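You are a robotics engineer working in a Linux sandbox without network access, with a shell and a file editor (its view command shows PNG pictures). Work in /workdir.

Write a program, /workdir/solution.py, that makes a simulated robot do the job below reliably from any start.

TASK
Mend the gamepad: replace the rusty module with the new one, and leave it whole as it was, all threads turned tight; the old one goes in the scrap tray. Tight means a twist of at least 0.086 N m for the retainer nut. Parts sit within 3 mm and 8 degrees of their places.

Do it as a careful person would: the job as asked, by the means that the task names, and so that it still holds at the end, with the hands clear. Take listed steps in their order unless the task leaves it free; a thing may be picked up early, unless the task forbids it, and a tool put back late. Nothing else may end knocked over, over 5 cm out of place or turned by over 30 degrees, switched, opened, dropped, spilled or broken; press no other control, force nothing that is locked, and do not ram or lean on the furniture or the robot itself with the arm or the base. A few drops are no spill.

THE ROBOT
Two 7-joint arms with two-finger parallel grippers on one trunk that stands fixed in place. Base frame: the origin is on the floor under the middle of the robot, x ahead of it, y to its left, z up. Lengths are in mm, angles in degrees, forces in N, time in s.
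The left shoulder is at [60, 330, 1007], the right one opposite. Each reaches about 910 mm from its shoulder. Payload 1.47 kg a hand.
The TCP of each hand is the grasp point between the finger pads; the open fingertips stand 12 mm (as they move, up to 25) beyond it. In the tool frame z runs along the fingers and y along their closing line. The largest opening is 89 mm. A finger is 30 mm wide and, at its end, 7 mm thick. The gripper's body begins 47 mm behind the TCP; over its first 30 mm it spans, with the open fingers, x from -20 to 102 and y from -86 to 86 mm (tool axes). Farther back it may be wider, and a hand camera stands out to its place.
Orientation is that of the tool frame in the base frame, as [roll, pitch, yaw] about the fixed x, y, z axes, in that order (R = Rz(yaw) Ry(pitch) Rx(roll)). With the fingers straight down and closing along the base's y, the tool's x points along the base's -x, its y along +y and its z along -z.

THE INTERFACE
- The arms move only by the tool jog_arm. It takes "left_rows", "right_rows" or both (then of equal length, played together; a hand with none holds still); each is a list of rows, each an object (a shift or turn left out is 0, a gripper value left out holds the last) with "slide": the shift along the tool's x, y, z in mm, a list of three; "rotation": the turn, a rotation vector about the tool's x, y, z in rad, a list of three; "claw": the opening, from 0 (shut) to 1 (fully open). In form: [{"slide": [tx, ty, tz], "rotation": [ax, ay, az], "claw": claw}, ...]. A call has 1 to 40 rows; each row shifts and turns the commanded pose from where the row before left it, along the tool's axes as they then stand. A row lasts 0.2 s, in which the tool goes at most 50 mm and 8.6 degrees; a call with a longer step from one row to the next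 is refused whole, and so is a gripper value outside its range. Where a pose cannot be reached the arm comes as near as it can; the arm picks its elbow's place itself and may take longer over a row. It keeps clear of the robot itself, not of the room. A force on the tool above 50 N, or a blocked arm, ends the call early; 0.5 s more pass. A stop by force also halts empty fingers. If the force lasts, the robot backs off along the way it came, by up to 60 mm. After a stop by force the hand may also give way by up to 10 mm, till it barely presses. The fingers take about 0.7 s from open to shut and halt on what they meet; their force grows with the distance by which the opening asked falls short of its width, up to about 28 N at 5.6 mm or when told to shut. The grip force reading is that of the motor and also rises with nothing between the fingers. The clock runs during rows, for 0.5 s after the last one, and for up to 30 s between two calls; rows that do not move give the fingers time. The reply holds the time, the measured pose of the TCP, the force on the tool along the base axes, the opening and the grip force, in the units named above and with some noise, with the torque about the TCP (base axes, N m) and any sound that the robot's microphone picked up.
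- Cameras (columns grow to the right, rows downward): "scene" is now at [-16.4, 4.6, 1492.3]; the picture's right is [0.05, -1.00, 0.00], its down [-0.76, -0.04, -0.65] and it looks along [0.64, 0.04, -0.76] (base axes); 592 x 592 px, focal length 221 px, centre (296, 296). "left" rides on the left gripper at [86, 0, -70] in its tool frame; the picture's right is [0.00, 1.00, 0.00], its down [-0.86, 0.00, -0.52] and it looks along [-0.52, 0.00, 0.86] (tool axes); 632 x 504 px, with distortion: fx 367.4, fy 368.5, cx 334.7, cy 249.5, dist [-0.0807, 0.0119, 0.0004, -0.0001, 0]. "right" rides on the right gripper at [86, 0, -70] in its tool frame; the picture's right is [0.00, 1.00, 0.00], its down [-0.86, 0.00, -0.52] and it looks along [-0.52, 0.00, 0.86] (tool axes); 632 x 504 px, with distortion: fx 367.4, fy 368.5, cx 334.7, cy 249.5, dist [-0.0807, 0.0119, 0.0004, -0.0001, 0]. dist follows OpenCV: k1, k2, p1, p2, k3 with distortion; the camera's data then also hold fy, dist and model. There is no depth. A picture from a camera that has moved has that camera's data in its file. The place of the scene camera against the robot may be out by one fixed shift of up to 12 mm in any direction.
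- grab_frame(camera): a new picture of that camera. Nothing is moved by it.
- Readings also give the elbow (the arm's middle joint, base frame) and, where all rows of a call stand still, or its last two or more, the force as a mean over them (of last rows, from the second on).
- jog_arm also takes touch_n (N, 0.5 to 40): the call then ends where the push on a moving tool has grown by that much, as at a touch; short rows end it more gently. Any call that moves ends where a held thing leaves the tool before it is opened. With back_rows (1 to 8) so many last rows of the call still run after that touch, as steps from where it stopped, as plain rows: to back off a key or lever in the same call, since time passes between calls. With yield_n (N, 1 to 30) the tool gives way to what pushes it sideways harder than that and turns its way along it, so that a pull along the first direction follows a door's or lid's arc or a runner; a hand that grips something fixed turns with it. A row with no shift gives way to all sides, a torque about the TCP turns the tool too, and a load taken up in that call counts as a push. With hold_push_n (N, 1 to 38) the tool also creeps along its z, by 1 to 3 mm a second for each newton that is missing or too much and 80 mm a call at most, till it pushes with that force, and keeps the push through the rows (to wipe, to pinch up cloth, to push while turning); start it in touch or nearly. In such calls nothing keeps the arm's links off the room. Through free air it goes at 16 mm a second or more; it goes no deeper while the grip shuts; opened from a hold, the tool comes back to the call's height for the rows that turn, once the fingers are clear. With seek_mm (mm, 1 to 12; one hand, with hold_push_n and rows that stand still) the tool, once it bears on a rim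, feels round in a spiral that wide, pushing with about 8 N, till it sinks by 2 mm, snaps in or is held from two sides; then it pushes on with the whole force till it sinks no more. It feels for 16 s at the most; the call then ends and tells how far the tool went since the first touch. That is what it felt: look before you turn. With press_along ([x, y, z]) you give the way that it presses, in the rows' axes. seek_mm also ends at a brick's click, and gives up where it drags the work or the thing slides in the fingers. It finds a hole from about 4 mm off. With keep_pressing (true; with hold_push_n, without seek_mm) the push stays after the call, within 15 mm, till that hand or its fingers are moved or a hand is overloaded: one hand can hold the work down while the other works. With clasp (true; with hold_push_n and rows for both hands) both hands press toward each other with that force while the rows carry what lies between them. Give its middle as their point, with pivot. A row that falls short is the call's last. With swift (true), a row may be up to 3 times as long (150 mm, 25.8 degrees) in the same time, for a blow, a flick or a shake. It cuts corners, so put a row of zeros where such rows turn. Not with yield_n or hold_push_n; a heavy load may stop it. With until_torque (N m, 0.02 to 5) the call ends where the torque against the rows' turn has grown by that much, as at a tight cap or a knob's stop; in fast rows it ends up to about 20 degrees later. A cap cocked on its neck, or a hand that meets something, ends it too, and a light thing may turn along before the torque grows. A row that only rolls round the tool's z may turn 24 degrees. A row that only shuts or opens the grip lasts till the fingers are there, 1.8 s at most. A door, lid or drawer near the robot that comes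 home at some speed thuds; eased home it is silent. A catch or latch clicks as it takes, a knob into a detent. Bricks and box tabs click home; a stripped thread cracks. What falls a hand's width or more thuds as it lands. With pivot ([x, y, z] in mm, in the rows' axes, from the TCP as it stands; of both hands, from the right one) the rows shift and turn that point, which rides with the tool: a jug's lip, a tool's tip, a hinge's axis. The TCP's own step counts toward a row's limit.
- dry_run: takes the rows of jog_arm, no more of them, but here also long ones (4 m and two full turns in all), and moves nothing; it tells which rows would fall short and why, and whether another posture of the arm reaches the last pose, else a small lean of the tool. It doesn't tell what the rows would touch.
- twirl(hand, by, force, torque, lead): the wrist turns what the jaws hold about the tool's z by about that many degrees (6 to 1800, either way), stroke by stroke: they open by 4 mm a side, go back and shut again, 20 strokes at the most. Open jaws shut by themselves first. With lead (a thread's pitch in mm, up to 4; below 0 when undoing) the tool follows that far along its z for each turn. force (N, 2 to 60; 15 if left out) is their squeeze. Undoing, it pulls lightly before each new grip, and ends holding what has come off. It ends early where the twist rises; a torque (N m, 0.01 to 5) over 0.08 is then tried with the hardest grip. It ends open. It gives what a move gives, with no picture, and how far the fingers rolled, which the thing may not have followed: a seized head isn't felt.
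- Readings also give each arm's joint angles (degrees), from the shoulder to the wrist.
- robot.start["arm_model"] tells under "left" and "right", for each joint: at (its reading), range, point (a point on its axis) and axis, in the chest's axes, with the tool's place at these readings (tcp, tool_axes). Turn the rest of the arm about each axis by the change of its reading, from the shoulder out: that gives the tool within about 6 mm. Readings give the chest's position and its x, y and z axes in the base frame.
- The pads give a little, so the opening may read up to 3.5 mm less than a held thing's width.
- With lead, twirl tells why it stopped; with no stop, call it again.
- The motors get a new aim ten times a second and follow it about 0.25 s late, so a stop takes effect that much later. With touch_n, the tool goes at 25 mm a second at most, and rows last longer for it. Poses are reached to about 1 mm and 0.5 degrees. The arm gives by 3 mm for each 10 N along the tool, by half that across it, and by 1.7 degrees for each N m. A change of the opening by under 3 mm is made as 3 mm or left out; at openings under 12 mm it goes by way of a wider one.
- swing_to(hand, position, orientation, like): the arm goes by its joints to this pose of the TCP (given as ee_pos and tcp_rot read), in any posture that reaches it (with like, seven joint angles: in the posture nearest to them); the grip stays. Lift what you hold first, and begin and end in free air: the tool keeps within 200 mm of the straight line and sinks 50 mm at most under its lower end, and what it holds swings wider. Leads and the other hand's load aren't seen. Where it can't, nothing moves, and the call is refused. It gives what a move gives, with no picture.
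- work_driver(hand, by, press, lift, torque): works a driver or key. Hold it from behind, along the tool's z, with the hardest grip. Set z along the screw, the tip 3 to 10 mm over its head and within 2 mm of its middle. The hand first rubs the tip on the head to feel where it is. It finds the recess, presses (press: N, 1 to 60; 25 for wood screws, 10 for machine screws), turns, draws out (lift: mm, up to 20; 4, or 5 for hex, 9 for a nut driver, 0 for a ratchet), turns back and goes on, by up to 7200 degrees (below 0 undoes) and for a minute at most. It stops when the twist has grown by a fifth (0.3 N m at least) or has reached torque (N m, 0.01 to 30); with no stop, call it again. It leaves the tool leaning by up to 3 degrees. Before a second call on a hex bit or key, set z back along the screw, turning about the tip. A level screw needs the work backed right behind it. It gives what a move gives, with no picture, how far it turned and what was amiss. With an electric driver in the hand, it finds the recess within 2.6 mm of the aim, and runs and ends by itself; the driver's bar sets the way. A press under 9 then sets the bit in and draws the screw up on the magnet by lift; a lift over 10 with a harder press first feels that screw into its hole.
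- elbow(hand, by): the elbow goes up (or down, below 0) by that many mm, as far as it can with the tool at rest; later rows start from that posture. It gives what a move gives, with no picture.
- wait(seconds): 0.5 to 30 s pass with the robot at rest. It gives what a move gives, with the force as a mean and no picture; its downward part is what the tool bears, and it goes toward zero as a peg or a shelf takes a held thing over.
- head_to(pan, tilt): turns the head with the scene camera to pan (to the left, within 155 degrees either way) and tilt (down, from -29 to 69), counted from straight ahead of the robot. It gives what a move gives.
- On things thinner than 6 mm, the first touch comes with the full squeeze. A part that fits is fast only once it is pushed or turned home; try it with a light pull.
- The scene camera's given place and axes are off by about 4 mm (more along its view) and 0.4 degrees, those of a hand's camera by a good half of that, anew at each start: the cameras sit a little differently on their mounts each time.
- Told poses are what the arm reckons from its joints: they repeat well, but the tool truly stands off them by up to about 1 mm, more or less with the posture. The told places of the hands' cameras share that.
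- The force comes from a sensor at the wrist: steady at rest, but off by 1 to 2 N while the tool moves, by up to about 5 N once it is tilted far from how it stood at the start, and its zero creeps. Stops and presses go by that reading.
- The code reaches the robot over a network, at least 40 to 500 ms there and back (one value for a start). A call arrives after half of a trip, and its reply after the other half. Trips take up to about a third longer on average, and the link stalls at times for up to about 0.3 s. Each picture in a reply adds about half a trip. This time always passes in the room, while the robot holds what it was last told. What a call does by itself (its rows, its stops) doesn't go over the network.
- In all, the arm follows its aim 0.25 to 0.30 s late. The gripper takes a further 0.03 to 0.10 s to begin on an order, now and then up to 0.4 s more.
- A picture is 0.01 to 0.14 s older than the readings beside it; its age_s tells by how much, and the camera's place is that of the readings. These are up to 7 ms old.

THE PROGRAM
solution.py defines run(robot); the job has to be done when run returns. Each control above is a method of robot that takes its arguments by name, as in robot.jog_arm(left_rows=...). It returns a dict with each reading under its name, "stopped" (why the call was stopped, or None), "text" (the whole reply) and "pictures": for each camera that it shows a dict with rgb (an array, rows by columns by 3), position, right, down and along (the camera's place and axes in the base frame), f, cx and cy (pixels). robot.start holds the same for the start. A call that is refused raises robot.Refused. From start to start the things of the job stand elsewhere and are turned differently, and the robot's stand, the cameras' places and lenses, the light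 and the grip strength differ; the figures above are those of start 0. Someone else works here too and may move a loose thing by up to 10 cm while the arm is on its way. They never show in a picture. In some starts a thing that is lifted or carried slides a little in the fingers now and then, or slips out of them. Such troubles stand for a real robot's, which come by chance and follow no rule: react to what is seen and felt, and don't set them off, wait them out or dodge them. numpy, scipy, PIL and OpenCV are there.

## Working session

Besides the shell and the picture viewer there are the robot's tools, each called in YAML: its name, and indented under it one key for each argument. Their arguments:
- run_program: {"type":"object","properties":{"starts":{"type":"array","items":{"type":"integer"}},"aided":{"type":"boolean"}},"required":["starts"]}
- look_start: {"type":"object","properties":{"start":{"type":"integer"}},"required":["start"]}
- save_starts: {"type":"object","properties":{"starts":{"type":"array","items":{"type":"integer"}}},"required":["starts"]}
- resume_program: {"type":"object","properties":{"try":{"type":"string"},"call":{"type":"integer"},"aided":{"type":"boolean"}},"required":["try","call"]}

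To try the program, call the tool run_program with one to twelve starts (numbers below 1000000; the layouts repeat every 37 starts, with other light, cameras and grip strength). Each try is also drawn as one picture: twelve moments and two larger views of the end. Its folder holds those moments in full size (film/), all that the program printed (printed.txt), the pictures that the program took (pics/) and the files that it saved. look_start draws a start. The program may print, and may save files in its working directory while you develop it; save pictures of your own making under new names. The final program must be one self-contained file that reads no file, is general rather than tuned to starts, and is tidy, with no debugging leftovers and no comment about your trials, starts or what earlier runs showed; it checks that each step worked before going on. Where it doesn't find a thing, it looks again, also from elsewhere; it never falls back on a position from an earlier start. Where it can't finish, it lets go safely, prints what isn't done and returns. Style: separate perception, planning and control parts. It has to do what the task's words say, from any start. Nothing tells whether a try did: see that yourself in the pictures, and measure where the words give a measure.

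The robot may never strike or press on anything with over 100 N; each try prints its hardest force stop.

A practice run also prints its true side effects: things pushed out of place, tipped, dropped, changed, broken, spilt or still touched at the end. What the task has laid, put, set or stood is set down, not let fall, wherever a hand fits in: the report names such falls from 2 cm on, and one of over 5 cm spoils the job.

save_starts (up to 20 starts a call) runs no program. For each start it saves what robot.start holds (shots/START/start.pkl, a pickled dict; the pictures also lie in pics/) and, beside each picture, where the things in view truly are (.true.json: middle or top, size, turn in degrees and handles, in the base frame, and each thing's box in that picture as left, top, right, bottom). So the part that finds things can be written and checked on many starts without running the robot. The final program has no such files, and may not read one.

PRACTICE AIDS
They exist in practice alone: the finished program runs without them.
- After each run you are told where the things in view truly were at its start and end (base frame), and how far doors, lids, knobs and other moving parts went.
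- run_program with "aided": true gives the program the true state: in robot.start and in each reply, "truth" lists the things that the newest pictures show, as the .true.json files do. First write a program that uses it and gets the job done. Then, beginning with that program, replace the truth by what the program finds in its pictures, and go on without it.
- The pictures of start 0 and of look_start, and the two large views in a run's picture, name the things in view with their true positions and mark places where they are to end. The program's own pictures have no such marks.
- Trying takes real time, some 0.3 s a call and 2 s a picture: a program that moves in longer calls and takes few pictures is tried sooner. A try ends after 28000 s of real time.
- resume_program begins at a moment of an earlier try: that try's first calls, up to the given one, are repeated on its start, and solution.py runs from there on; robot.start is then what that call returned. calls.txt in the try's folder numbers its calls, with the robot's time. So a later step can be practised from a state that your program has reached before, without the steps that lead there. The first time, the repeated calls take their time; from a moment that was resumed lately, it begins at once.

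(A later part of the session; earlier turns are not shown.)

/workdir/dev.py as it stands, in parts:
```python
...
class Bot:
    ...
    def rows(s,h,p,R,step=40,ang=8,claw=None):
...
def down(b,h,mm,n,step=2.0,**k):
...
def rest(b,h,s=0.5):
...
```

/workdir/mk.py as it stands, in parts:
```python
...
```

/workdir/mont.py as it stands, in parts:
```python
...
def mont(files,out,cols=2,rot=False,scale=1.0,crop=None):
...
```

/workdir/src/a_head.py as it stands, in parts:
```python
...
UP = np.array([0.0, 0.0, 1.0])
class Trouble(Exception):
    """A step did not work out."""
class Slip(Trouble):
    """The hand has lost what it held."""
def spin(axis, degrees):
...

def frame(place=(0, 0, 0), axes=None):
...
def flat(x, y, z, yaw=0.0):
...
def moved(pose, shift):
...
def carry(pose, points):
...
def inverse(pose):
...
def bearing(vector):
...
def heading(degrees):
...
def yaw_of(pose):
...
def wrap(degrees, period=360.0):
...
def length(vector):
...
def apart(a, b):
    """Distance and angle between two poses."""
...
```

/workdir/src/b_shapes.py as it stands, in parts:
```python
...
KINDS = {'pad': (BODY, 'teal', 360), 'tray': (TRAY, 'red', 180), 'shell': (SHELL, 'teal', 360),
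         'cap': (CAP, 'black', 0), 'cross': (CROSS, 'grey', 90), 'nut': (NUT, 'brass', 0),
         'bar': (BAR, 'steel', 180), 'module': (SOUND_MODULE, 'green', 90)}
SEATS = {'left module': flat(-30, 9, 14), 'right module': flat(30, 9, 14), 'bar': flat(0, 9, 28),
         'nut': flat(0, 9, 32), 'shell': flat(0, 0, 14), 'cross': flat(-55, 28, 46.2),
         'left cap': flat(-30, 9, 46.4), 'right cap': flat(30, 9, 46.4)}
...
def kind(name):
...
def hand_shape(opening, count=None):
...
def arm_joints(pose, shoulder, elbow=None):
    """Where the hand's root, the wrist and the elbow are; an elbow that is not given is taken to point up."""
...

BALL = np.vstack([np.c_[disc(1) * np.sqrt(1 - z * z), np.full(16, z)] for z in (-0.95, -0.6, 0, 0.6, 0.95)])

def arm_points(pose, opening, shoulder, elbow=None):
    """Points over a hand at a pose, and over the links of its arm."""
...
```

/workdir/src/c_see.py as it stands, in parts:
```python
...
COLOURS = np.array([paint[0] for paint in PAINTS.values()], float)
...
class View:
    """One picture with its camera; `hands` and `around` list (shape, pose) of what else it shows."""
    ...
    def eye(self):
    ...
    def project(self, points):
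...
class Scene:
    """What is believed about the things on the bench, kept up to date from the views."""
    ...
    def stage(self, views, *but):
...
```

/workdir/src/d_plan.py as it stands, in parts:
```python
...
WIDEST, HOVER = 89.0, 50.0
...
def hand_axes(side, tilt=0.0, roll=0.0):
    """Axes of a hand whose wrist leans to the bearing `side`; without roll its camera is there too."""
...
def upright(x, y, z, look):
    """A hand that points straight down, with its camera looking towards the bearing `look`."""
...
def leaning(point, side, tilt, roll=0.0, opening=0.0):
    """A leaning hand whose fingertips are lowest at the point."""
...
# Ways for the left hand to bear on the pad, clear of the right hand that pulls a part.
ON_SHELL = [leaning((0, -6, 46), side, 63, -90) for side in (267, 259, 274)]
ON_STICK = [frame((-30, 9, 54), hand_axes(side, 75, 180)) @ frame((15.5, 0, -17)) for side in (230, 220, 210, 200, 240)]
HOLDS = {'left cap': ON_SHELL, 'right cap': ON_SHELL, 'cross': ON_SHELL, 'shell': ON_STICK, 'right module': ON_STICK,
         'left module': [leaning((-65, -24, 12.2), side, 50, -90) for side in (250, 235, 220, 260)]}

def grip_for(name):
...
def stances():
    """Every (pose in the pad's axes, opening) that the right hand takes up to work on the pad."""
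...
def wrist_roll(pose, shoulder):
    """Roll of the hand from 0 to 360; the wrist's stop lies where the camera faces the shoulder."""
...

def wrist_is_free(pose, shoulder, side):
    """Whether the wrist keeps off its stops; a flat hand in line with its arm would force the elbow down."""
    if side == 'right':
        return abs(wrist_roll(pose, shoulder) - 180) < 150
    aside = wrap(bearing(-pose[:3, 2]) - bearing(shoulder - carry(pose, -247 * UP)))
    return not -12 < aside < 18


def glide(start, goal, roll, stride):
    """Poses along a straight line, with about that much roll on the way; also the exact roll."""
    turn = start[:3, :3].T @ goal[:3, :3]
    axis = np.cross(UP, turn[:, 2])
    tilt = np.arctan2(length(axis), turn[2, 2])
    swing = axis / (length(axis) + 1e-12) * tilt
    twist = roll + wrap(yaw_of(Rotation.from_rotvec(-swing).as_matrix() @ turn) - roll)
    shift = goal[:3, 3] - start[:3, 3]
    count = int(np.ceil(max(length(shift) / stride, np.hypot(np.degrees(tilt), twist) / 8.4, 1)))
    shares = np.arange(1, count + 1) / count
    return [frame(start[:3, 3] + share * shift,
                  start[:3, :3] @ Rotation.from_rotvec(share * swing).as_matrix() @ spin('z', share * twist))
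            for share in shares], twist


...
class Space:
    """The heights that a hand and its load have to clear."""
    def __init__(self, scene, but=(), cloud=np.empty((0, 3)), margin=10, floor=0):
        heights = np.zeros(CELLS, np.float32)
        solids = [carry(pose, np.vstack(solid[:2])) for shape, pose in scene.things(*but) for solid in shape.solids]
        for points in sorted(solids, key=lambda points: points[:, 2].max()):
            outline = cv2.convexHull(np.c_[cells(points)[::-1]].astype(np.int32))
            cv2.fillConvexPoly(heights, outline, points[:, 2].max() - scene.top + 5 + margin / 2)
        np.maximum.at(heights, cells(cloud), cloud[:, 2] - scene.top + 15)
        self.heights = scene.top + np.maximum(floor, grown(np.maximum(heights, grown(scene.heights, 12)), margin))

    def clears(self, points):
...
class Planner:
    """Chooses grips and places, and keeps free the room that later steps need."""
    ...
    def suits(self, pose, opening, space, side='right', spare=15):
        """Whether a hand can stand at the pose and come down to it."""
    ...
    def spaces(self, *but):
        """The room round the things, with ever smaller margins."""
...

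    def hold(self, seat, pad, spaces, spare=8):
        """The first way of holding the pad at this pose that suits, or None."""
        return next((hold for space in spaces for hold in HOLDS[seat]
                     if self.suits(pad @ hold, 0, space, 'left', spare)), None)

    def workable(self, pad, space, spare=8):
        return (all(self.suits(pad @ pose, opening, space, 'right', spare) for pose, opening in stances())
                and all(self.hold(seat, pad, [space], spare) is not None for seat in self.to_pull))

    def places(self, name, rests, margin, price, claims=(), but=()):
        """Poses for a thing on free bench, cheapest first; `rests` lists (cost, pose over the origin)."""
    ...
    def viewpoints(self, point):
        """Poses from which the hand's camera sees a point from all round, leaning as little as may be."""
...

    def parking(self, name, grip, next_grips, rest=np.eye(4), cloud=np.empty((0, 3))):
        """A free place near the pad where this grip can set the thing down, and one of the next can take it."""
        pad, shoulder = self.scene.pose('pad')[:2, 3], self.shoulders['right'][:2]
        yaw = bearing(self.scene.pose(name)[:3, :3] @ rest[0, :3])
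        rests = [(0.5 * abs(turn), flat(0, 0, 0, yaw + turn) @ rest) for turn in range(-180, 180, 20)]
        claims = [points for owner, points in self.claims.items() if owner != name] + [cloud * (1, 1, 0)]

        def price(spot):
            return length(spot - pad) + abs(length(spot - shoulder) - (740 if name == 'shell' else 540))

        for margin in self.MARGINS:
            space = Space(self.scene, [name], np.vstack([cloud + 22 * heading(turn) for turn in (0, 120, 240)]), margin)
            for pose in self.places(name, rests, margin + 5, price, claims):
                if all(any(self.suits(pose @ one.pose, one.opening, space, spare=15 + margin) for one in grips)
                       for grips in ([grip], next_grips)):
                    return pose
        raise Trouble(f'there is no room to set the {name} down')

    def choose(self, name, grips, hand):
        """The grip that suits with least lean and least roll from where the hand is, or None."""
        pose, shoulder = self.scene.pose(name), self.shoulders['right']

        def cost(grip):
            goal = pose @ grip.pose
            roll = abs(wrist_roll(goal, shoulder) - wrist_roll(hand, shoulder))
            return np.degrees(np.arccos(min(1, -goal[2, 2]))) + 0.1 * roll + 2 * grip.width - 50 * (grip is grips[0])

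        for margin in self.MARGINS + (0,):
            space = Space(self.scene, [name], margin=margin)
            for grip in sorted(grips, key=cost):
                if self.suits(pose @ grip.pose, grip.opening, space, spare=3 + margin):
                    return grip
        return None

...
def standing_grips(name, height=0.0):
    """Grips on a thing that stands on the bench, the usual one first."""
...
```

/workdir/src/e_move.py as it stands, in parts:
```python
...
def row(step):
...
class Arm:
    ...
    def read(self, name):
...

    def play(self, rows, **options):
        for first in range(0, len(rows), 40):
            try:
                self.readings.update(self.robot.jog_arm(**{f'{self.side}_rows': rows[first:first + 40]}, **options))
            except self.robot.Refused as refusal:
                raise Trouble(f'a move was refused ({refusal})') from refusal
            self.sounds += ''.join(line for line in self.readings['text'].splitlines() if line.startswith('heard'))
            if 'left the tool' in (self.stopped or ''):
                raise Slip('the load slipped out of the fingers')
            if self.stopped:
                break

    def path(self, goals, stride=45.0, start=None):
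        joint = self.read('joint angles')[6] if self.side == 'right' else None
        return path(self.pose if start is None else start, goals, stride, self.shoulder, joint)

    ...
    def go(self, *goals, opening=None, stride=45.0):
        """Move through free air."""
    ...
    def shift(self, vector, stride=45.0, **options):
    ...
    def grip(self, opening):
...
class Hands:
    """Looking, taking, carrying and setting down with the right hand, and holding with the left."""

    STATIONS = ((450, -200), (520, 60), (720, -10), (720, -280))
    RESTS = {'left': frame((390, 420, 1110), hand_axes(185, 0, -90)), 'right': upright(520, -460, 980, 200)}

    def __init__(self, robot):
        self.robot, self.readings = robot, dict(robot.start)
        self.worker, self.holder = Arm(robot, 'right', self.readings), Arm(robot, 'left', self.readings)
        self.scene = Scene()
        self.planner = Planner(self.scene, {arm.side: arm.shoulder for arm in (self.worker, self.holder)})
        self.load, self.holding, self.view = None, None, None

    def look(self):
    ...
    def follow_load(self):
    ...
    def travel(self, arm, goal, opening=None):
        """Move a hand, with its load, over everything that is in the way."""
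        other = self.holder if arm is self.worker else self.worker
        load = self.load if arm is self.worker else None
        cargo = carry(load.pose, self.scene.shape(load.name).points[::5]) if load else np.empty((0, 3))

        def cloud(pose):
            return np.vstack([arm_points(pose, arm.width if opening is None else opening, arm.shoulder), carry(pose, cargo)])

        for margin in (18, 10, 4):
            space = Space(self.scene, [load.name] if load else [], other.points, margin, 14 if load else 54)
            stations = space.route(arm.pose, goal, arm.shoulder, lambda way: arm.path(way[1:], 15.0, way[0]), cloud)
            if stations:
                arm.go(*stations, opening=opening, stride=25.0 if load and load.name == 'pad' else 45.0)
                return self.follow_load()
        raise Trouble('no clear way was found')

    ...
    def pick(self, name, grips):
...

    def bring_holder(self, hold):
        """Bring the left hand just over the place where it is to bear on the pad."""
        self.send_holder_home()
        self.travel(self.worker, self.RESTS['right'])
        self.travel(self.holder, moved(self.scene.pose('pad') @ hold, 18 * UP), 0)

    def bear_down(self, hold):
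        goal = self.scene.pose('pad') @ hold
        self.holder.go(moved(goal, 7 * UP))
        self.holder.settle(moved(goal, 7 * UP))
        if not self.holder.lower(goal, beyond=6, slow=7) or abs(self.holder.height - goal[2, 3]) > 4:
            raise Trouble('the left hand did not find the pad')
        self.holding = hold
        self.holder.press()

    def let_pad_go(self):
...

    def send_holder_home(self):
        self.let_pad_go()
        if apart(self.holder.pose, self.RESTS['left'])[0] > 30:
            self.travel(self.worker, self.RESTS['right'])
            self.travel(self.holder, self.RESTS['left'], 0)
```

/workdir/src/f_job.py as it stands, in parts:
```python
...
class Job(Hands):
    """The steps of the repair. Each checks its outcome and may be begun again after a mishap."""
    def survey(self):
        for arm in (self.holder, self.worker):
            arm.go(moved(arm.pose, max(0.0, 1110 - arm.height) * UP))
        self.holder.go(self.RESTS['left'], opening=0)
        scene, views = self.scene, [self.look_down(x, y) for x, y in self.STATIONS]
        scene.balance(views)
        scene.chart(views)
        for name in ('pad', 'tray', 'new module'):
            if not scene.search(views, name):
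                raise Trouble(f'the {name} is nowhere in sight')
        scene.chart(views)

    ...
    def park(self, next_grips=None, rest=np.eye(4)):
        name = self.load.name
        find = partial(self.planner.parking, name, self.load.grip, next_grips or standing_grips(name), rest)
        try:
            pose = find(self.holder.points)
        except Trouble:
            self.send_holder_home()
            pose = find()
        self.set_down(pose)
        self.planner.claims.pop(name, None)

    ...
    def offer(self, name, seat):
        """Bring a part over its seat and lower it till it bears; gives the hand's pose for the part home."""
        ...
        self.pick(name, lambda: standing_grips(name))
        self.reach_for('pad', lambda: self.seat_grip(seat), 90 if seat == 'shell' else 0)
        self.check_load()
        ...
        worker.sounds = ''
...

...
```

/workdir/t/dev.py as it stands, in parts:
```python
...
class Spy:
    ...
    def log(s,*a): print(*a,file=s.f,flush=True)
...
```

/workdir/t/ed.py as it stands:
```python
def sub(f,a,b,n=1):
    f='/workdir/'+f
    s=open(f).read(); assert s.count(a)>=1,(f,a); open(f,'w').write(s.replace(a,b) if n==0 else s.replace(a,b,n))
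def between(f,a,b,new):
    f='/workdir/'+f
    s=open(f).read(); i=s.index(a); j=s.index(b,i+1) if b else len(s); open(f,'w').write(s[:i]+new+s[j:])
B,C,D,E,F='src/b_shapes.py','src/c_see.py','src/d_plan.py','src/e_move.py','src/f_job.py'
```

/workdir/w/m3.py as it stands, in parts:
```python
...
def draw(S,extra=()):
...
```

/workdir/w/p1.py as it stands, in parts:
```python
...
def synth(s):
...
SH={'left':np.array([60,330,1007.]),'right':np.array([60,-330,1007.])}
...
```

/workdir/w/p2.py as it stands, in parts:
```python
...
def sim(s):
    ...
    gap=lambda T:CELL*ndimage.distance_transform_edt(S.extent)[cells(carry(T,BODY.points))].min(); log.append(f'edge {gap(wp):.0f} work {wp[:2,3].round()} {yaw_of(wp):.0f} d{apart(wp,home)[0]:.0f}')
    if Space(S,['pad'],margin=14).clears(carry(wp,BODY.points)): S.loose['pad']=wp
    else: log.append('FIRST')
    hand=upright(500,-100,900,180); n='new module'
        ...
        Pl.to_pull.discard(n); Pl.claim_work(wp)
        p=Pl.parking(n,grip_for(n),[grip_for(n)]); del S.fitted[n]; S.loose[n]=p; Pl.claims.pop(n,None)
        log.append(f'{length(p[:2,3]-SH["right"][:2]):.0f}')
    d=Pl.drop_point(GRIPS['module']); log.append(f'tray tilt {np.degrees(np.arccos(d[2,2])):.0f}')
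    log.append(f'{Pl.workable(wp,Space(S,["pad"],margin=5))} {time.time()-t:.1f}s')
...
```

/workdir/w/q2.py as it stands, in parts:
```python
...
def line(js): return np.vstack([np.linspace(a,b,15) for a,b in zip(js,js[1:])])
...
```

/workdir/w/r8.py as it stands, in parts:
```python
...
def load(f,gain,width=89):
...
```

```bash
cd /workdir && cp -r src src_bak_040 && PYTHONPATH=t python3 - <<'EOF'
from ed import *
sub(B,'''BALL = np.vstack(''','''def forearm_gap(joints, others):
    """The least distance between the middle lines of two forearms."""
    a, b = (np.vstack([np.linspace(start, end, 12) for start, end in zip(arm, arm[1:])]) for arm in (joints, others))
    return np.linalg.norm(a[:, None] - b, axis=2).min()


BALL = np.vstack(''')
sub(D,'''for side in (230, 220, 210, 200, 240)]''','''for side in (225, 215, 205, 195, 235)]''')
sub(D,'''[leaning((-65, -24, 12.2), side, 50, -90) for side in (250, 235, 220, 260)]}''','''[leaning((-69, -26, 12.2), side, 55, -90) for side in (245, 235, 220, 205, 190)]}''')
sub(D,'''for side in (267, 259, 274)]''','''for side in (267, 262, 272)]''')
between(D,'def wrist_is_free','def glide','''def sideways(pose, shoulder):
    """By how much a leaning hand points to the left of its arm."""
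    return wrap(bearing(-pose[:3, 2]) - bearing(shoulder - carry(pose, -247 * UP)))


def wrist_is_free(pose, shoulder, side):
    """Whether the wrist keeps off its stops; a flat hand in line with its arm would force the elbow down."""
    if side == 'right':
        return abs(wrist_roll(pose, shoulder) - 180) < 150
    return not -18 < sideways(pose, shoulder) < 28


''')
between(D,'    def hold(self','    def workable','''    def arms_keep_apart(self, right, left, gap=195):
        return forearm_gap(arm_joints(right, self.shoulders['right']), arm_joints(left, self.shoulders['left'])) > gap

    def hold(self, seat, pad, spaces, spare=8):
        """The first way of holding the pad at this pose that suits, or None."""
        return next((hold for space in spaces for hold in HOLDS[seat]
                     if self.suits(pad @ hold, 0, space, 'left', spare)
                     and self.arms_keep_apart(pad @ SEATS[seat] @ grip_for(seat).pose, pad @ hold)), None)

    def gateway(self, pose):
        """The left hand above a pose and turned well aside; by way of it the wrist bends without flipping over."""
        shoulder, root, space = self.shoulders['left'], carry(pose, -247 * UP), Space(self.scene, margin=18, floor=54)
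        aside = sideways(pose, shoulder)
        turned = flat(*root, np.sign(aside) * max(0, 60 - abs(aside))) @ moved(pose, -root)
        poses = [moved(turned, rise * UP) for rise in range(60, 300, 20)]
        return next((high for high in poses if space.clears(arm_points(high, 0, shoulder))), poses[-1])

''')
between(D,'    def parking(','    def choose','''    def parking(self, name, grip, next_grips, rest=np.eye(4), holder=None):
        """A free place near the pad where this grip can set the thing down, and one of the next can take it."""
        pad, shoulder = self.scene.pose('pad')[:2, 3], self.shoulders['right'][:2]
        yaw = bearing(self.scene.pose(name)[:3, :3] @ rest[0, :3])
        rests = [(0.5 * abs(turn), flat(0, 0, 0, yaw + turn) @ rest) for turn in range(-180, 180, 20)]
        cloud = np.empty((0, 3)) if holder is None else arm_points(holder, 0, self.shoulders['left'])
        claims = [points for owner, points in self.claims.items() if owner != name] + [cloud * (1, 1, 0)]

        def price(spot):
            return length(spot - pad) + abs(length(spot - shoulder) - (740 if name == 'shell' else 540))

        for margin in self.MARGINS:
            space = Space(self.scene, [name], np.vstack([cloud + 22 * heading(turn) for turn in (0, 120, 240)]), margin)
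            for pose in self.places(name, rests, margin + 5, price, claims):
                if ((holder is None or self.arms_keep_apart(pose @ grip.pose, holder, 215))
                        and all(any(self.suits(pose @ one.pose, one.opening, space, spare=15 + margin) for one in grips)
                                for grips in ([grip], next_grips))):
                    return pose
        raise Trouble(f'there is no room to set the {name} down')

''')
# control
between(E,'    def play(self','    def path(self','''    def order(self, control, **arguments):
        try:
            self.readings.update(control(**arguments))
        except self.robot.Refused as refusal:
            raise Trouble(f'a move was refused ({refusal})') from refusal
        self.sounds += ''.join(line for line in self.readings['text'].splitlines() if line.startswith('heard'))
        if 'left the tool' in (self.stopped or ''):
            raise Slip('the load slipped out of the fingers')

    def play(self, rows, **options):
        for first in range(0, len(rows), 40):
            self.order(self.robot.jog_arm, **{f'{self.side}_rows': rows[first:first + 40]}, **options)
            if self.stopped:
                break

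    def raise_elbow(self, within):
        """Bring the elbow back up, where the planning takes it to be."""
        if length(self.read('elbow') - arm_joints(self.pose, self.shoulder)[2]) > within:
            self.order(self.robot.elbow, hand=self.side, by=150)

''')
sub(E,"RESTS = {'left': frame((390, 420, 1110), hand_axes(185, 0, -90)), 'right': upright(520, -460, 980, 200)}","RESTS = {'left': frame((560, 450, 1110), hand_axes(195, 0, -90)), 'right': upright(600, -460, 980, 200)}")
sub(E,'''                return self.follow_load()
        raise Trouble('no clear way was found')''','''                arm.raise_elbow(40 if arm is self.worker else 130)
                return self.follow_load()
        raise Trouble('no clear way was found')''')
between(E,'    def bring_holder','    def bear_down','''    def bring_holder(self, hold):
        """Bring the left hand just over the place where it is to bear on the pad."""
        goal = moved(self.scene.pose('pad') @ hold, 18 * UP)
        self.send_holder_home()
        self.travel(self.worker, self.RESTS['right'])
        self.travel(self.holder, self.planner.gateway(goal), 0)
        self.travel(self.holder, goal)

''')
between(E,'    def send_holder_home',None,'''    def send_holder_home(self):
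        holder = self.holder
        self.let_pad_go()
        if apart(holder.pose, self.RESTS['left'])[0] > 30:
            self.travel(self.worker, self.RESTS['right'])
            if holder.height < self.scene.top + 110:
                self.travel(holder, self.planner.gateway(holder.pose))
            self.travel(holder, self.RESTS['left'], 0)
            holder.raise_elbow(30)
''')
sub(F,"pose = find(self.holder.points)","pose = find(self.holder.pose)")
sub(F,"90 if seat == 'shell' else 0","-100 if seat == 'shell' else 0")
sub(F,"        self.holder.go(self.RESTS['left'], opening=0)\n","        self.holder.go(self.RESTS['left'], opening=0)\n        self.holder.raise_elbow(30)\n")
EOF
cd w && python3 - <<'EOF'
s=open('p2.py').read()
s=s.replace("""        p=Pl.parking(n,grip_for(n),[grip_for(n)]); del S.fitted[n]""","""        h=None
        if n in HOLDS:
            if hold is None or not any(hold is x for x in HOLDS[n]): hold=Pl.hold(n,wp,Pl.spaces('pad'))
            if hold is None: raise Trouble('no hold '+n)
            h=wp@hold
            if n in('left cap','shell'): log.append(f'[{sideways(h,SH["left"]):.0f} up{Pl.gateway(h)[2,3]-h[2,3]:.0f}]')
            if n=='shell':
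                axis,homewards=bearing(-h[:3,2]),bearing(SH['left']-h[:3,3]); h=moved(h,110*heading(axis+np.clip(wrap(homewards-axis),-25,15)))
        try: p=Pl.parking(n,grip_for(n),[grip_for(n)],holder=h)
        except Trouble: log.append('HOME'); p=Pl.parking(n,grip_for(n),[grip_for(n)])
        del S.fitted[n]""")
s=s.replace("    S.loose['pad']=wp\n    for n in('left cap'","    S.loose['pad']=wp; hold=None\n    for n in('left cap'")
s=s.replace("    d=Pl.drop_point","""    for n in('left module','right module'):
        h=Pl.hold(n,wp,Pl.spaces('pad')); log.append('NOHOLD' if h is None else f'[{sideways(wp@h,SH["left"]):.0f}]')
    d=Pl.drop_point""")
open('p2.py','w').write(s)
EOF
nproc; (python3 p2.py $(seq 0 12) > p2a.txt & python3 p2.py $(seq 13 24) > p2b.txt & python3 p2.py $(seq 25 36) > p2c.txt; wait); cat p2a.txt p2b.txt p2c.txt
```

```text
2
0 edge 68 work [628. -76.] -99 d28 fetch w20 t35 tip55 [35 up60] 614 652 680 [-33 up60] 717 540 550 [-60] [-33] tray tilt 0 True 5.1s
1 edge 48 work [604. -12.] -101 d56 FIRST fetch w20 t20 tip55 [29 up60] 620 656 679 [-42 up60] 718 543 580 [-69] [-42] tray tilt 0 True 15.7s
2 edge 59 work [ 620. -220.] -112 d34 fetch w20 t0 tip35 [28 up60] 619 668 642 [-35 up60] 682 540 514 [-43] [-35] tray tilt 0 True 4.9s
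3 edge 46 work [500.  84.] -89 d80 tip55 [48 up60] 575 622 622 [-36 up60] 704 591 543 [-68] [-36] tray tilt 8 True 5.3s
4 edge 34 work [ 676. -172.] -108 d27 FIRST tip35 [33 up60] 625 664 689 [-37 up60] 742 522 584 [-63] [-37] tray tilt 0 True 35.3s
5 edge 62 work [ 572. -100.] -103 d78 tip35 [37 up60] 555 680 601 [-32 up60] 665 617 523 [-41] [-32] tray tilt 0 True 4.0s
6 edge 23 work [644. -92.] -100 d66 fetch w20 t35 tip55 [34 up60] 619 655 683 [-33 up60] 737 548 582 [-20] [-33] tray tilt 0 True 24.3s
7 edge 34 work [ 676. -172.] -109 d17 tip55 [32 up60] 625 664 688 [-38 up60] 763 582 574 [-64] [-38] tray tilt 0 True 30.5s
8 edge 62 work [ 604. -132.] -104 d44 fetch w20 t0 tip35 [35 up60] 600 640 680 [-32 up60] 676 485 539 [-40] [-32] tray tilt 0 True 5.7s
9 edge 62 work [ 620. -148.] -102 d20 fetch w20 t20 tip35 [37 up60] 571 600 648 [-29 up60] 689 503 537 [-37] [-29] tray tilt 0 True 5.3s
10 edge 62 work [ 580. -108.] -100 d50 fetch w20 t0 tip55 [41 up60] 571 601 642 [-27 up60] 661 535 514 [-35] [-27] tray tilt 0 True 5.6s
11 edge 57 work [548. -12.] -96 d72 fetch w40 t45 tip55 [42 up60] 566 590 632 [-32 up60] 674 542 535 [-18] [-32] tray tilt 0 True 5.5s
12 edge 74 work [620. -60.] -97 d38 tip55 [38 up60] 585 629 677 [-30 up60] 706 543 547 [-59] [-30] tray tilt 0 True 4.1s
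13 edge 40 work [ 652. -140.] -106 d67 fetch w40 t35 tip55 [28 up60] 621 658 680 [-37 up60] 734 541 570 [-25] [-37] tray tilt 0 True 6.2s
14 edge 62 work [ 604. -132.] -104 d56 tip55 [35 up60] 600 640 680 [-31 up60] 676 518 526 [-19] [-31] tray tilt 0 True 5.8s
15 edge 62 work [492.  28.] -86 d23 tip55 [60 up60] 525 605 487 [-35 up60] 663 563 519 [-72] [-35] tray tilt 0 True 5.5s
16 edge 32 work [ 604. -204.] -73 d99 fetch w20 t20 tip55 [71 up60] 642 HOME 586 HOME 640 [36 up60] 723 501 492 [49] [36] tray tilt 0 True 83.3s
17 edge 59 work [524.  12.] -95 d101 tip55 [45 up60] 556 578 623 [-32 up60] 654 543 526 [-18] [-32] tray tilt 0 True 4.0s
18 edge 74 work [628. -68.] -98 d17 fetch w20 t45 tip55 [37 up60] 584 614 660 [-31 up60] 696 585 550 [-18] [-31] tray tilt 0 True 5.1s
19 edge 40 work [532.  36.] -88 d49 fetch w40 t20 tip35 [51 up60] 597 617 647 [-26 up60] 698 577 542 [-36] [-26] tray tilt 8 True 6.3s
20 edge 31 work [620. -60.] -95 d102 fetch w20 t35 tip55 [40 up60] 605 652 679 [-28 up60] 725 594 566 [-74] [-28] tray tilt 0 True 6.8s
21 TROUBLE there is no room to work on the pad
22 edge 57 work [ 652. -116.] -97 d52 fetch w20 t0 tip55 [39 up60] 607 634 681 [-26 up60] 720 529 573 [-54] [-26] tray tilt 0 True 2.8s
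23 edge 62 work [ 668. -268.] -109 d43 FIRST fetch w20 t0 tip35 [32 up60] 611 646 683 [-30 up60] 728 551 542 [-37] [-30] tray tilt 0 True 2.3s
24 TROUBLE there is no room to work on the pad
25 edge 59 work [ 604. -212.] -111 d32 FIRST fetch w40 t0 tip55 [31 up60] 593 643 672 [-33 up60] 674 504 501 [-21] [-33] tray tilt 0 True 5.0s
26 TROUBLE there is no room to work on the pad
27 edge 32 work [452. -44.] -78 d235 tip55 [73 up60] 526 626 605 [33 up60] 712 446 565 [49] [33] tray tilt 0 True 3.9s
28 edge 68 work [612. -60.] -102 d79 fetch w20 t20 tip55 [31 up60] 562 586 630 [-38 up60] 685 588 544 [-26] [-38] tray tilt 0 True 4.6s
29 edge 76 work [620. -60.] -95 d60 fetch w20 t0 tip55 [40 up60] 576 599 653 [-28 up60] 691 583 547 [-37] [-28] tray tilt 0 True 4.4s
30 edge 62 work [ 652. -180.] -105 d10 tip35 [33 up60] 593 624 673 [-31 up60] 709 557 543 [-18] [-31] tray tilt 0 True 4.8s
31 edge 71 work [ 644. -156.] -105 d13 fetch w20 t35 tip35 [32 up60] 616 648 682 [-32 up60] 710 529 543 [-40] [-32] tray tilt 0 True 4.9s
32 edge 34 work [628. -60.] -99 d74 fetch w20 t35 tip55 [34 up60] 618 652 679 [-34 up60] 738 591 569 [-21] [-34] tray tilt 0 True 26.6s
33 edge 57 work [ 652. -116.] -101 d18 fetch w20 t20 tip55 [34 up60] 599 627 673 [-31 up60] 720 513 573 [-59] [-31] tray tilt 0 True 4.5s
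34 edge 44 work [ 564. -188.] -74 d53 tip35 [78 up60] 586 643 674 [37 up60] 640 543 458 [51] [37] tray tilt 0 True 35.2s
35 edge 23 work [604. -52.] -103 d148 FIRST fetch w20 t35 tip35 [30 up60] 665 672 683 [-39 up60] 717 588 556 [-27] [-39] tray tilt 8 True 24.7s
36 edge 65 work [ 668. -268.] -110 d36 fetch w40 t20 tip35 [30 up60] 611 655 678 [-32 up60] 720 514 542 [-39] [-32] tray tilt 0 True 3.5s
```

```bash
cd /workdir/w && cat > p3.py <<'EOF'
from p1 import *
from collections import Counter
ims=[]
for s in map(int,sys.argv[1:]):
    S=synth(s); Pl=Planner(S,SH); now=S.pose('pad'); facing=wrap(bearing(-now[:2,3])-270); space=Space(S,['pad','new module'],margin=5)
    print(s,'pad',now[:2,3],yaw_of(now).round(),'tray',S.pose('tray')[:2,3],'facing',round(facing))
    for turn in range(-30,61,10):
        c=Counter(); best=0
        for k,pose in enumerate(Pl.places('pad',[(0,flat(0,0,0,facing+turn))],10,lambda s:0,but=['new module'])):
            if k%3: continue
            if not all(Pl.suits(pose@p,o,space,'right',13) for p,o in stances()): c['right']+=1; continue
            gaps=[]
            for seat in HOLDS:
                hs=[h for h in HOLDS[seat] if Pl.suits(pose@h,0,space,'left',13)]
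                if not hs: c[seat]+=1; break
                gaps.append(max(forearm_gap(arm_joints(pose@SEATS[seat]@grip_for(seat).pose,SH['right']),arm_joints(pose@h,SH['left'])) for h in hs))
            else:
                c['ok']+=1
                if min(gaps)>best: best=min(gaps); bp=pose[:2,3],np.round(gaps)
        print('  yaw',round(facing+turn),dict(c),bp if best else '')
    ims.append(np.ascontiguousarray(draw(S)[70:430,60:500]))
mont(ims,'/workdir/v/a.png',3)
EOF
python3 p3.py 21 24 26
```

```text
21 pad [668.  15.] -90.0 tray [609. 215.] facing -89
  yaw -119 {'right': 264} 
  yaw -109 {'right': 261} 
  yaw -99 {'right': 270} 
  yaw -89 {'right': 291} 
  yaw -79 {'right': 321, 'ok': 9} (array([532.,  76.]), array([190., 221., 182., 369., 306., 251.]))
  yaw -69 {'right': 336, 'ok': 21} (array([548.,  52.]), array([177., 209., 166., 359., 303., 245.]))
  yaw -59 {'ok': 38, 'right': 361, 'left module': 2} (array([644., -60.]), array([166., 187., 152., 336., 280., 221.]))
  yaw -49 {'ok': 46, 'right': 407} (array([628., -60.]), array([158., 177., 149., 299., 254., 215.]))
  yaw -39 {'ok': 28, 'right': 408} (array([612., -36.]), array([151., 163., 143., 298., 256., 210.]))
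  yaw -29 {'right': 378, 'ok': 7} (array([564.,  28.]), array([120., 141., 107., 308., 263., 204.]))
24 pad [689.  47.] -103.0 tray [556. 237.] facing -86
  yaw -116 {'right': 280} 
  yaw -106 {'right': 286} 
  yaw -96 {'right': 296} 
  yaw -86 {'right': 322, 'ok': 3} (array([540.,  84.]), array([195., 225., 189., 377., 308., 252.]))
  yaw -76 {'right': 335, 'ok': 10} (array([532.,  76.]), array([187., 218., 178., 367., 305., 250.]))
  yaw -66 {'right': 361, 'ok': 22, 'left module': 1} (array([548.,  52.]), array([173., 205., 162., 357., 302., 242.]))
  yaw -56 {'ok': 41, 'right': 394} (array([644., -60.]), array([163., 184., 150., 295., 250., 215.]))
  yaw -46 {'ok': 41, 'right': 442} (array([628., -60.]), array([159., 175., 152., 293., 252., 213.]))
  yaw -36 {'right': 427, 'ok': 18} (array([596., -12.]), array([138., 157., 128., 298., 256., 208.]))
  yaw -26 {'right': 384, 'ok': 3} (array([540.,  60.]), array([108., 132.,  94., 310., 265., 204.]))
26 pad [693.  12.] 7.0 tray [432. -22.] facing -89
  yaw -119 {'right': 223, 'left cap': 15} 
  yaw -109 {'shell': 19, 'left cap': 16, 'right': 214} 
  yaw -99 {'shell': 34, 'right': 241} 
  yaw -89 {'shell': 39, 'right': 232} 
  yaw -79 {'shell': 45, 'right': 215} 
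  yaw -69 {'ok': 13, 'left module': 7, 'shell': 24, 'right': 212} (array([516.,  -4.]), array([183., 213., 176., 307., 263., 222.]))
  yaw -59 {'ok': 22, 'left module': 23, 'right': 205} (array([516.,   4.]), array([168., 198., 159., 316., 267., 220.]))
  yaw -49 {'ok': 16, 'left module': 18, 'right': 219} (array([524.,  12.]), array([151., 181., 139., 321., 269., 216.]))
  yaw -39 {'left module': 13, 'ok': 9, 'right': 245} (array([564.,  20.]), array([133., 158., 121., 314., 265., 210.]))
  yaw -29 {'left module': 6, 'right': 282, 'ok': 4, 'left cap': 3} (array([556.,  44.]), array([116., 138., 102., 295., 254., 204.]))
```

View /workdir/v/a.png

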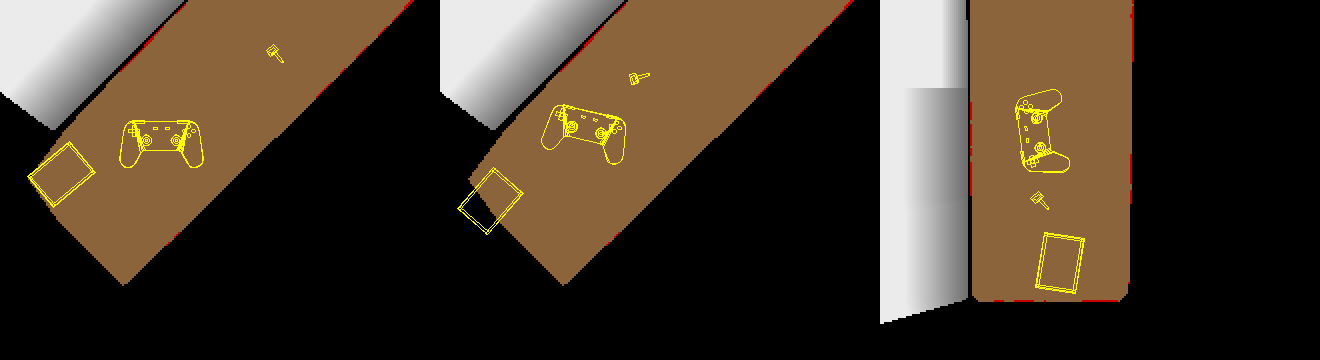

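```bash
cd /workdir && PYTHONPATH=t python3 - <<'EOF'
from ed import *
sub(D,'''    def arms_keep_apart(self, right, left, gap=195):
        return forearm_gap(arm_joints(right, self.shoulders['right']), arm_joints(left, self.shoulders['left'])) > gap
''','''    def arms_keep_apart(self, right, left, margin):
        joints = arm_joints(right, self.shoulders['right']), arm_joints(left, self.shoulders['left'])
        return forearm_gap(*joints) > 155 + 3 * margin
''')
sub(D,"grip_for(seat).pose, pad @ hold)), None)","grip_for(seat).pose, pad @ hold, space.margin)), None)")
sub(D,"holder, 215))","holder, margin + 6))")
sub(D,"        self.heights = scene.top + np.maximum(floor","        self.margin = margin\n        self.heights = scene.top + np.maximum(floor")
EOF
cd w; (python3 p2.py 21 24 16 34 > p2a.txt & python3 p2.py 26 27 4 7 > p2b.txt; wait); cat p2a.txt p2b.txt
```

```text
21 edge 23 work [572.  44.] -84 d100 tip55 [52 up60] 650 670 681 [-22 up60] 740 570 587 [-32] [-22] tray tilt 24 True 7.9s
24 edge 26 work [548.  68.] -81 d143 fetch w40 t35 tip55 [56 up60] 681 677 685 [-20 up60] 726 593 668 [-30] [-20] tray tilt 16 True 14.4s
16 edge 72 work [ 596. -164.] -63 d66 fetch w20 t20 tip35 [81 up60] 586 674 644 [48 up60] 747 540 498 [62] [48] tray tilt 0 True 35.1s
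34 edge 52 work [ 564. -180.] -74 d46 tip35 [78 up60] 587 644 682 [37 up60] 642 540 462 [50] [37] tray tilt 0 True 11.8s
26 edge 72 work [516.  -4.] -69 d178 FIRST tip55 [74 up60] 678 634 680 [35 up60] 744 577 615 [35] [35] tray tilt 0 True 21.8s
27 edge 32 work [452. -44.] -78 d235 tip55 [73 up60] 526 626 605 [33 up60] 712 446 565 [49] [33] tray tilt 0 True 2.5s
4 edge 51 work [ 676. -164.] -78 d24 FIRST tip35 [64 up60] 672 625 HOME 522 [-23 up60] 749 516 574 [34] [-23] tray tilt 0 True 36.5s
7 edge 51 work [ 660. -156.] -74 d6 tip35 [70 up60] 664 625 688 [-31 up60] 735 527 556 [41] [-31] tray tilt 0 True 28.5s
```

```bash
cd /workdir && PYTHONPATH=t python3 - <<'EOF'
from ed import *
sub(D,"holder, margin + 6))","holder, margin + 2))")
EOF
cat > t/x5.py <<'EOF'
_steps=Job.steps
def drops(self,plan):
    w=self.worker; rng=np.random.default_rng(SEED)
    for name,(x,y,z) in plan:
        if name in self.scene.fitted: continue
        self.pick(name,lambda:standing_grips(name))
        pad=self.scene.pose('pad'); p=carry(pad,(x,y,z)); goal=frame(p,self.scene.pose(name)[:3,:3] if name!='bar' else pad[:3,:3]@spin('z',rng.uniform(-20,20)))@inverse(self.load.pose)
        if not 20<wrist_roll(goal,w.shoulder)<340: goal=goal@flat(0,0,0,180)
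        self.travel(w,goal); self.load=None
        d=heading(rng.uniform(0,360))
        rows=[row(frame(goal[:3,:3].T@(d*6*s))) for s in (1,1,1,-1,-1,-1)]; rows[0]['claw']=(w.width+12)/89
        w.play(rows); del self.scene.loose[name]
    self.travel(w,moved(self.scene.pose('pad')@SEATS['bar']@grip_for('bar').pose,130*UP),89); self.look()
    pad=self.scene.pose('pad')
    print(*[(t['name'],carry(inverse(pad),t['centre']).round().tolist(),t['tilt']) for t in self.readings['truth'] if 'centre' in t and any(k in t['name'] for k in('module','cap','cross','retainer'))],sep='\n')
def steps(self): return _steps(self)[:10]+[('drops',partial(drops,self,PLAN))]
Job.steps=steps
Job.persist=lambda self,step: step()
SEED=1
PLAN=[('left cap',(-40,75,75)),('right cap',(30,80,60)),('cross',(110,30,75)),('nut',(-115,0,75)),('new module',(0,-50,60)),('bar',(5,25,78))]
EOF
python3 mk.py 040_start16:10 t/x5.py
```

```text
resume 040_start16 call 168
```

resume_program:
  try: "040_start16"
  call: 168
  aided: true

```text
start 16: the program ran to its end; ended at 416 s after 21 calls; force stops 0; side effects: none; picture: runs/044_start16/film.png
truly, at the start (base frame, mm): gamepad body middle [541.0, -127.0, 766.0], turned -59.0 degrees; module middle [734.0, -53.0, 750.0], turned 81.0 degrees; top shell middle [541.0, -127.0, 770.0], turned -59.0 degrees; direction cross middle [537.0, -66.0, 791.0], turned -59.0 degrees; thumb cap middle [533.0, -97.0, 795.0], turned -59.0 degrees; thumb cap middle [565.0, -148.0, 795.0], turned -59.0 degrees; scrap tray top [379.0, -163.0, 744.0], turned 9.0 degrees; leaflet middle [425.0, 104.0, 873.0], turned 0.0 degrees; scrap tray middle [379.0, -163.0, 751.0], turned 9.0 degrees; pulley sheave middle [395.0, 285.0, 749.0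], turned 180.0 degrees; pulley sheave middle [490.0, 285.0, 749.0], turned 180.0 degrees; flanged bearing middle [433.0, 370.0, 748.0], turned 180.0 degrees; flanged bearing middle [495.0, 370.0, 748.0], turned 180.0 degrees
truly, at the end (base frame, mm): gamepad body middle [597.0, -170.0, 766.0], turned -66.0 degrees; retainer bar middle [537.0, -190.0, 742.0], turned -34.0 degrees; module middle [685.0, -255.0, 760.0], turned -98.0 degrees; module middle [617.0, -194.0, 774.0], turned -66.0 degrees; top shell middle [748.0, -147.0, 756.0], turned -108.0 degrees; direction cross middle [685.0, -155.0, 745.0], turned -89.0 degrees; thumb cap middle [648.0, -102.0, 748.0], turned -118.0 degrees; thumb cap middle [666.0, -179.0, 750.0], turned -164.0 degrees; rusty module middle [593.0, -139.0, 774.0], turned -66.0 degrees; scrap tray top [379.0, -163.0, 744.0], turned 9.0 degrees; scrap tray middle [379.0, -163.0, 751.0], turned 9.0 degrees; leaflet middle [860.0, 106.0, 873.0], turned 180.0 degrees; knurled nut middle [420.0, 445.0, 747.0], turned -180.0 degrees; leaflet middle [423.0, 108.0, 873.0], turned -1.0 degrees; flanged bearing middle [433.0, 370.0, 748.0], turned 180.0 degrees; knurled nut middle [490.0, 445.0, 747.0], turned -180.0 degrees
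FAILED step 10 drops Trouble('the hand met something on its way to the cross')
```

```bash
cd /workdir && cat > t/x5.py <<'EOF'
_steps=Job.steps
def drops(self,plan):
    w=self.worker; rng=np.random.default_rng(SEED); out=[]
    for name,(x,y,z) in plan:
        self.pick(name,lambda:standing_grips(name))
        pad=self.scene.pose('pad'); p=carry(pad,(x,y,z)); goal=frame(p,self.scene.pose(name)[:3,:3] if name!='bar' else pad[:3,:3]@spin('z',rng.uniform(-20,20)))@inverse(self.load.pose)
        if not 20<wrist_roll(goal,w.shoulder)<340: goal=goal@flat(0,0,0,180)
        self.travel(w,goal); self.load=None
        d=heading(rng.uniform(0,360))
        rows=[row(frame(goal[:3,:3].T@(d*6*s))) for s in (1,1,1,-1,-1,-1)]; rows[0]['claw']=(w.width+12)/89
        w.play(rows); del self.scene.loose[name]; w.shift(40*UP)
        views=[]
        for pose in self.planner.viewpoints(carry(pad,(x,y,20))):
            self.travel(w,pose,WIDEST); views.append(self.look())
        tr=[t for t in self.readings['truth'] if 'centre' in t and any(k in t['name'] for k in('module','cap','cross','retainer'))]
        self.scene.stage(views)
        out.append(dict(name=name,views=[dict(rgb=v.rgb.astype(np.float16),told=v.told,pose=v.pose,lens=v.lens,warp=v.warp,hands=[p for _,p in v.hands]) for v in views],truth=tr,loose=dict(self.scene.loose),fitted=list(self.scene.fitted),top=self.scene.top,at=p))
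        pickle.dump(out,open('drops.pkl','wb'))
    print(*[(t['name'][-6:],carry(inverse(pad),t['centre']).round().tolist(),t['tilt']) for t in tr])
def steps(self): return _steps(self)[:10]+[('drops',partial(drops,self,PLAN))]
Job.steps=steps
Job.persist=lambda self,step: step()
SEED=1
PLAN=[('bar',(5,25,78)),('nut',(-50,-10,70)),('cross',(60,-15,60)),('left cap',(-130,40,60))]
EOF
python3 mk.py 040_start16:10 t/x5.py
```

```text
resume 040_start16 call 168
```

resume_program:
  try: "040_start16"
  call: 168
  aided: true

```text
start 16: the program ran to its end; ended at 461 s after 51 calls; force stops 0; side effects: none; picture: runs/045_start16/film.png
truly, at the start (base frame, mm): gamepad body middle [541.0, -127.0, 766.0], turned -59.0 degrees; module middle [734.0, -53.0, 750.0], turned 81.0 degrees; top shell middle [541.0, -127.0, 770.0], turned -59.0 degrees; direction cross middle [537.0, -66.0, 791.0], turned -59.0 degrees; thumb cap middle [533.0, -97.0, 795.0], turned -59.0 degrees; thumb cap middle [565.0, -148.0, 795.0], turned -59.0 degrees; scrap tray top [379.0, -163.0, 744.0], turned 9.0 degrees; leaflet middle [425.0, 104.0, 873.0], turned 0.0 degrees; scrap tray middle [379.0, -163.0, 751.0], turned 9.0 degrees; pulley sheave middle [395.0, 285.0, 749.0], turned 180.0 degrees; pulley sheave middle [490.0, 285.0, 749.0], turned 180.0 degrees; flanged bearing middle [433.0, 370.0, 748.0], turned 180.0 degrees; flanged bearing middle [495.0, 370.0, 748.0], turned 180.0 degrees
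truly, at the end (base frame, mm): gamepad body middle [597.0, -170.0, 766.0], turned -66.0 degrees; retainer bar middle [672.0, -137.0, 750.0], turned -40.0 degrees; module middle [685.0, -255.0, 760.0], turned -98.0 degrees; module middle [617.0, -194.0, 774.0], turned -66.0 degrees; retainer nut middle [574.0, -120.0, 759.0], turned -52.0 degrees; top shell middle [748.0, -147.0, 756.0], turned -108.0 degrees; direction cross middle [686.0, -154.0, 745.0], turned -89.0 degrees; thumb cap middle [663.0, -105.0, 748.0], turned -110.0 degrees; thumb cap middle [741.0, -275.0, 748.0], turned 12.0 degrees; rusty module middle [593.0, -139.0, 774.0], turned -66.0 degrees; scrap tray top [379.0, -163.0, 744.0], turned 9.0 degrees; leaflet middle [423.0, 108.0, 873.0], turned -1.0 degrees; knurled nut middle [420.0, 445.0, 747.0], turned -180.0 degrees; flanged bearing middle [433.0, 370.0, 748.0], turned 180.0 degrees; knurled nut middle [490.0, 445.0, 747.0], turned -180.0 degrees; flanged bearing middle [495.0, 370.0, 748.0], turned 180.0 degrees
The cross is not where it was; looking for it.
FAILED step 10 drops Trouble('no grip suits the cross')
```

```bash
cd /workdir && cat > w/dr.py <<'EOF'
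from ck import *
def load(run):
    out=[]
    for d in pickle.load(open(glob.glob(f'/workdir/runs/{run}*')[0]+'/drops.pkl','rb')):
        S=Scene(); S.loose=d['loose']; S.top=d['top']; S.fitted={n:KINDS[kind(n)][0] for n in d['fitted']}; vs=[]
        for x in d['views']:
            v=View.__new__(View); v.__dict__.update(x); v.rgb=x['rgb'].astype(np.float32); v.hands=[(hand_shape(89,8),x['hands'][0]),(hand_shape(0),x['hands'][1])]; vs.append(v)
        S.stage(vs); out.append((d,S,vs))
    return out
def crop(v,p,img=None,h=130):
    c=v.project(p).astype(int); im=np.pad(v.rgb if img is None else img,((h,h),(h,h),(0,0)))
    return np.clip(im[c[1]:c[1]+2*h,c[0]:c[0]+2*h],0,255).astype(np.uint8)
KEY={'bar':'bar','nut':'retainer nut','cross':'cross','cap':'cap','module':'module'}
def true(d): return min((t for t in d['truth'] if KEY[kind(d['name'])] in t['name']),key=lambda t:length((t['centre']-d['at'])[:2]))
if __name__=='__main__':
    rows=[]
    for d,S,vs in load(sys.argv[1]):
        t=true(d); print(d['name'],t['centre'],t['yaw'],t['tilt'],len(vs)); vs=(vs*2)[:5]
        rows+=[np.hstack([crop(v,t['centre']) for v in vs]),np.hstack([crop(v,t['centre'],COLOURS[v.paints]) for v in vs])]
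    cv2.imwrite('/workdir/v/a.png',np.vstack(rows)[...,::-1])
EOF
cd w && python3 dr.py 045
```

```text
bar [672.0, -137.0, 750.0] -40.0 170 5
nut [574.0, -120.0, 759.0] -52.0 0 5
```

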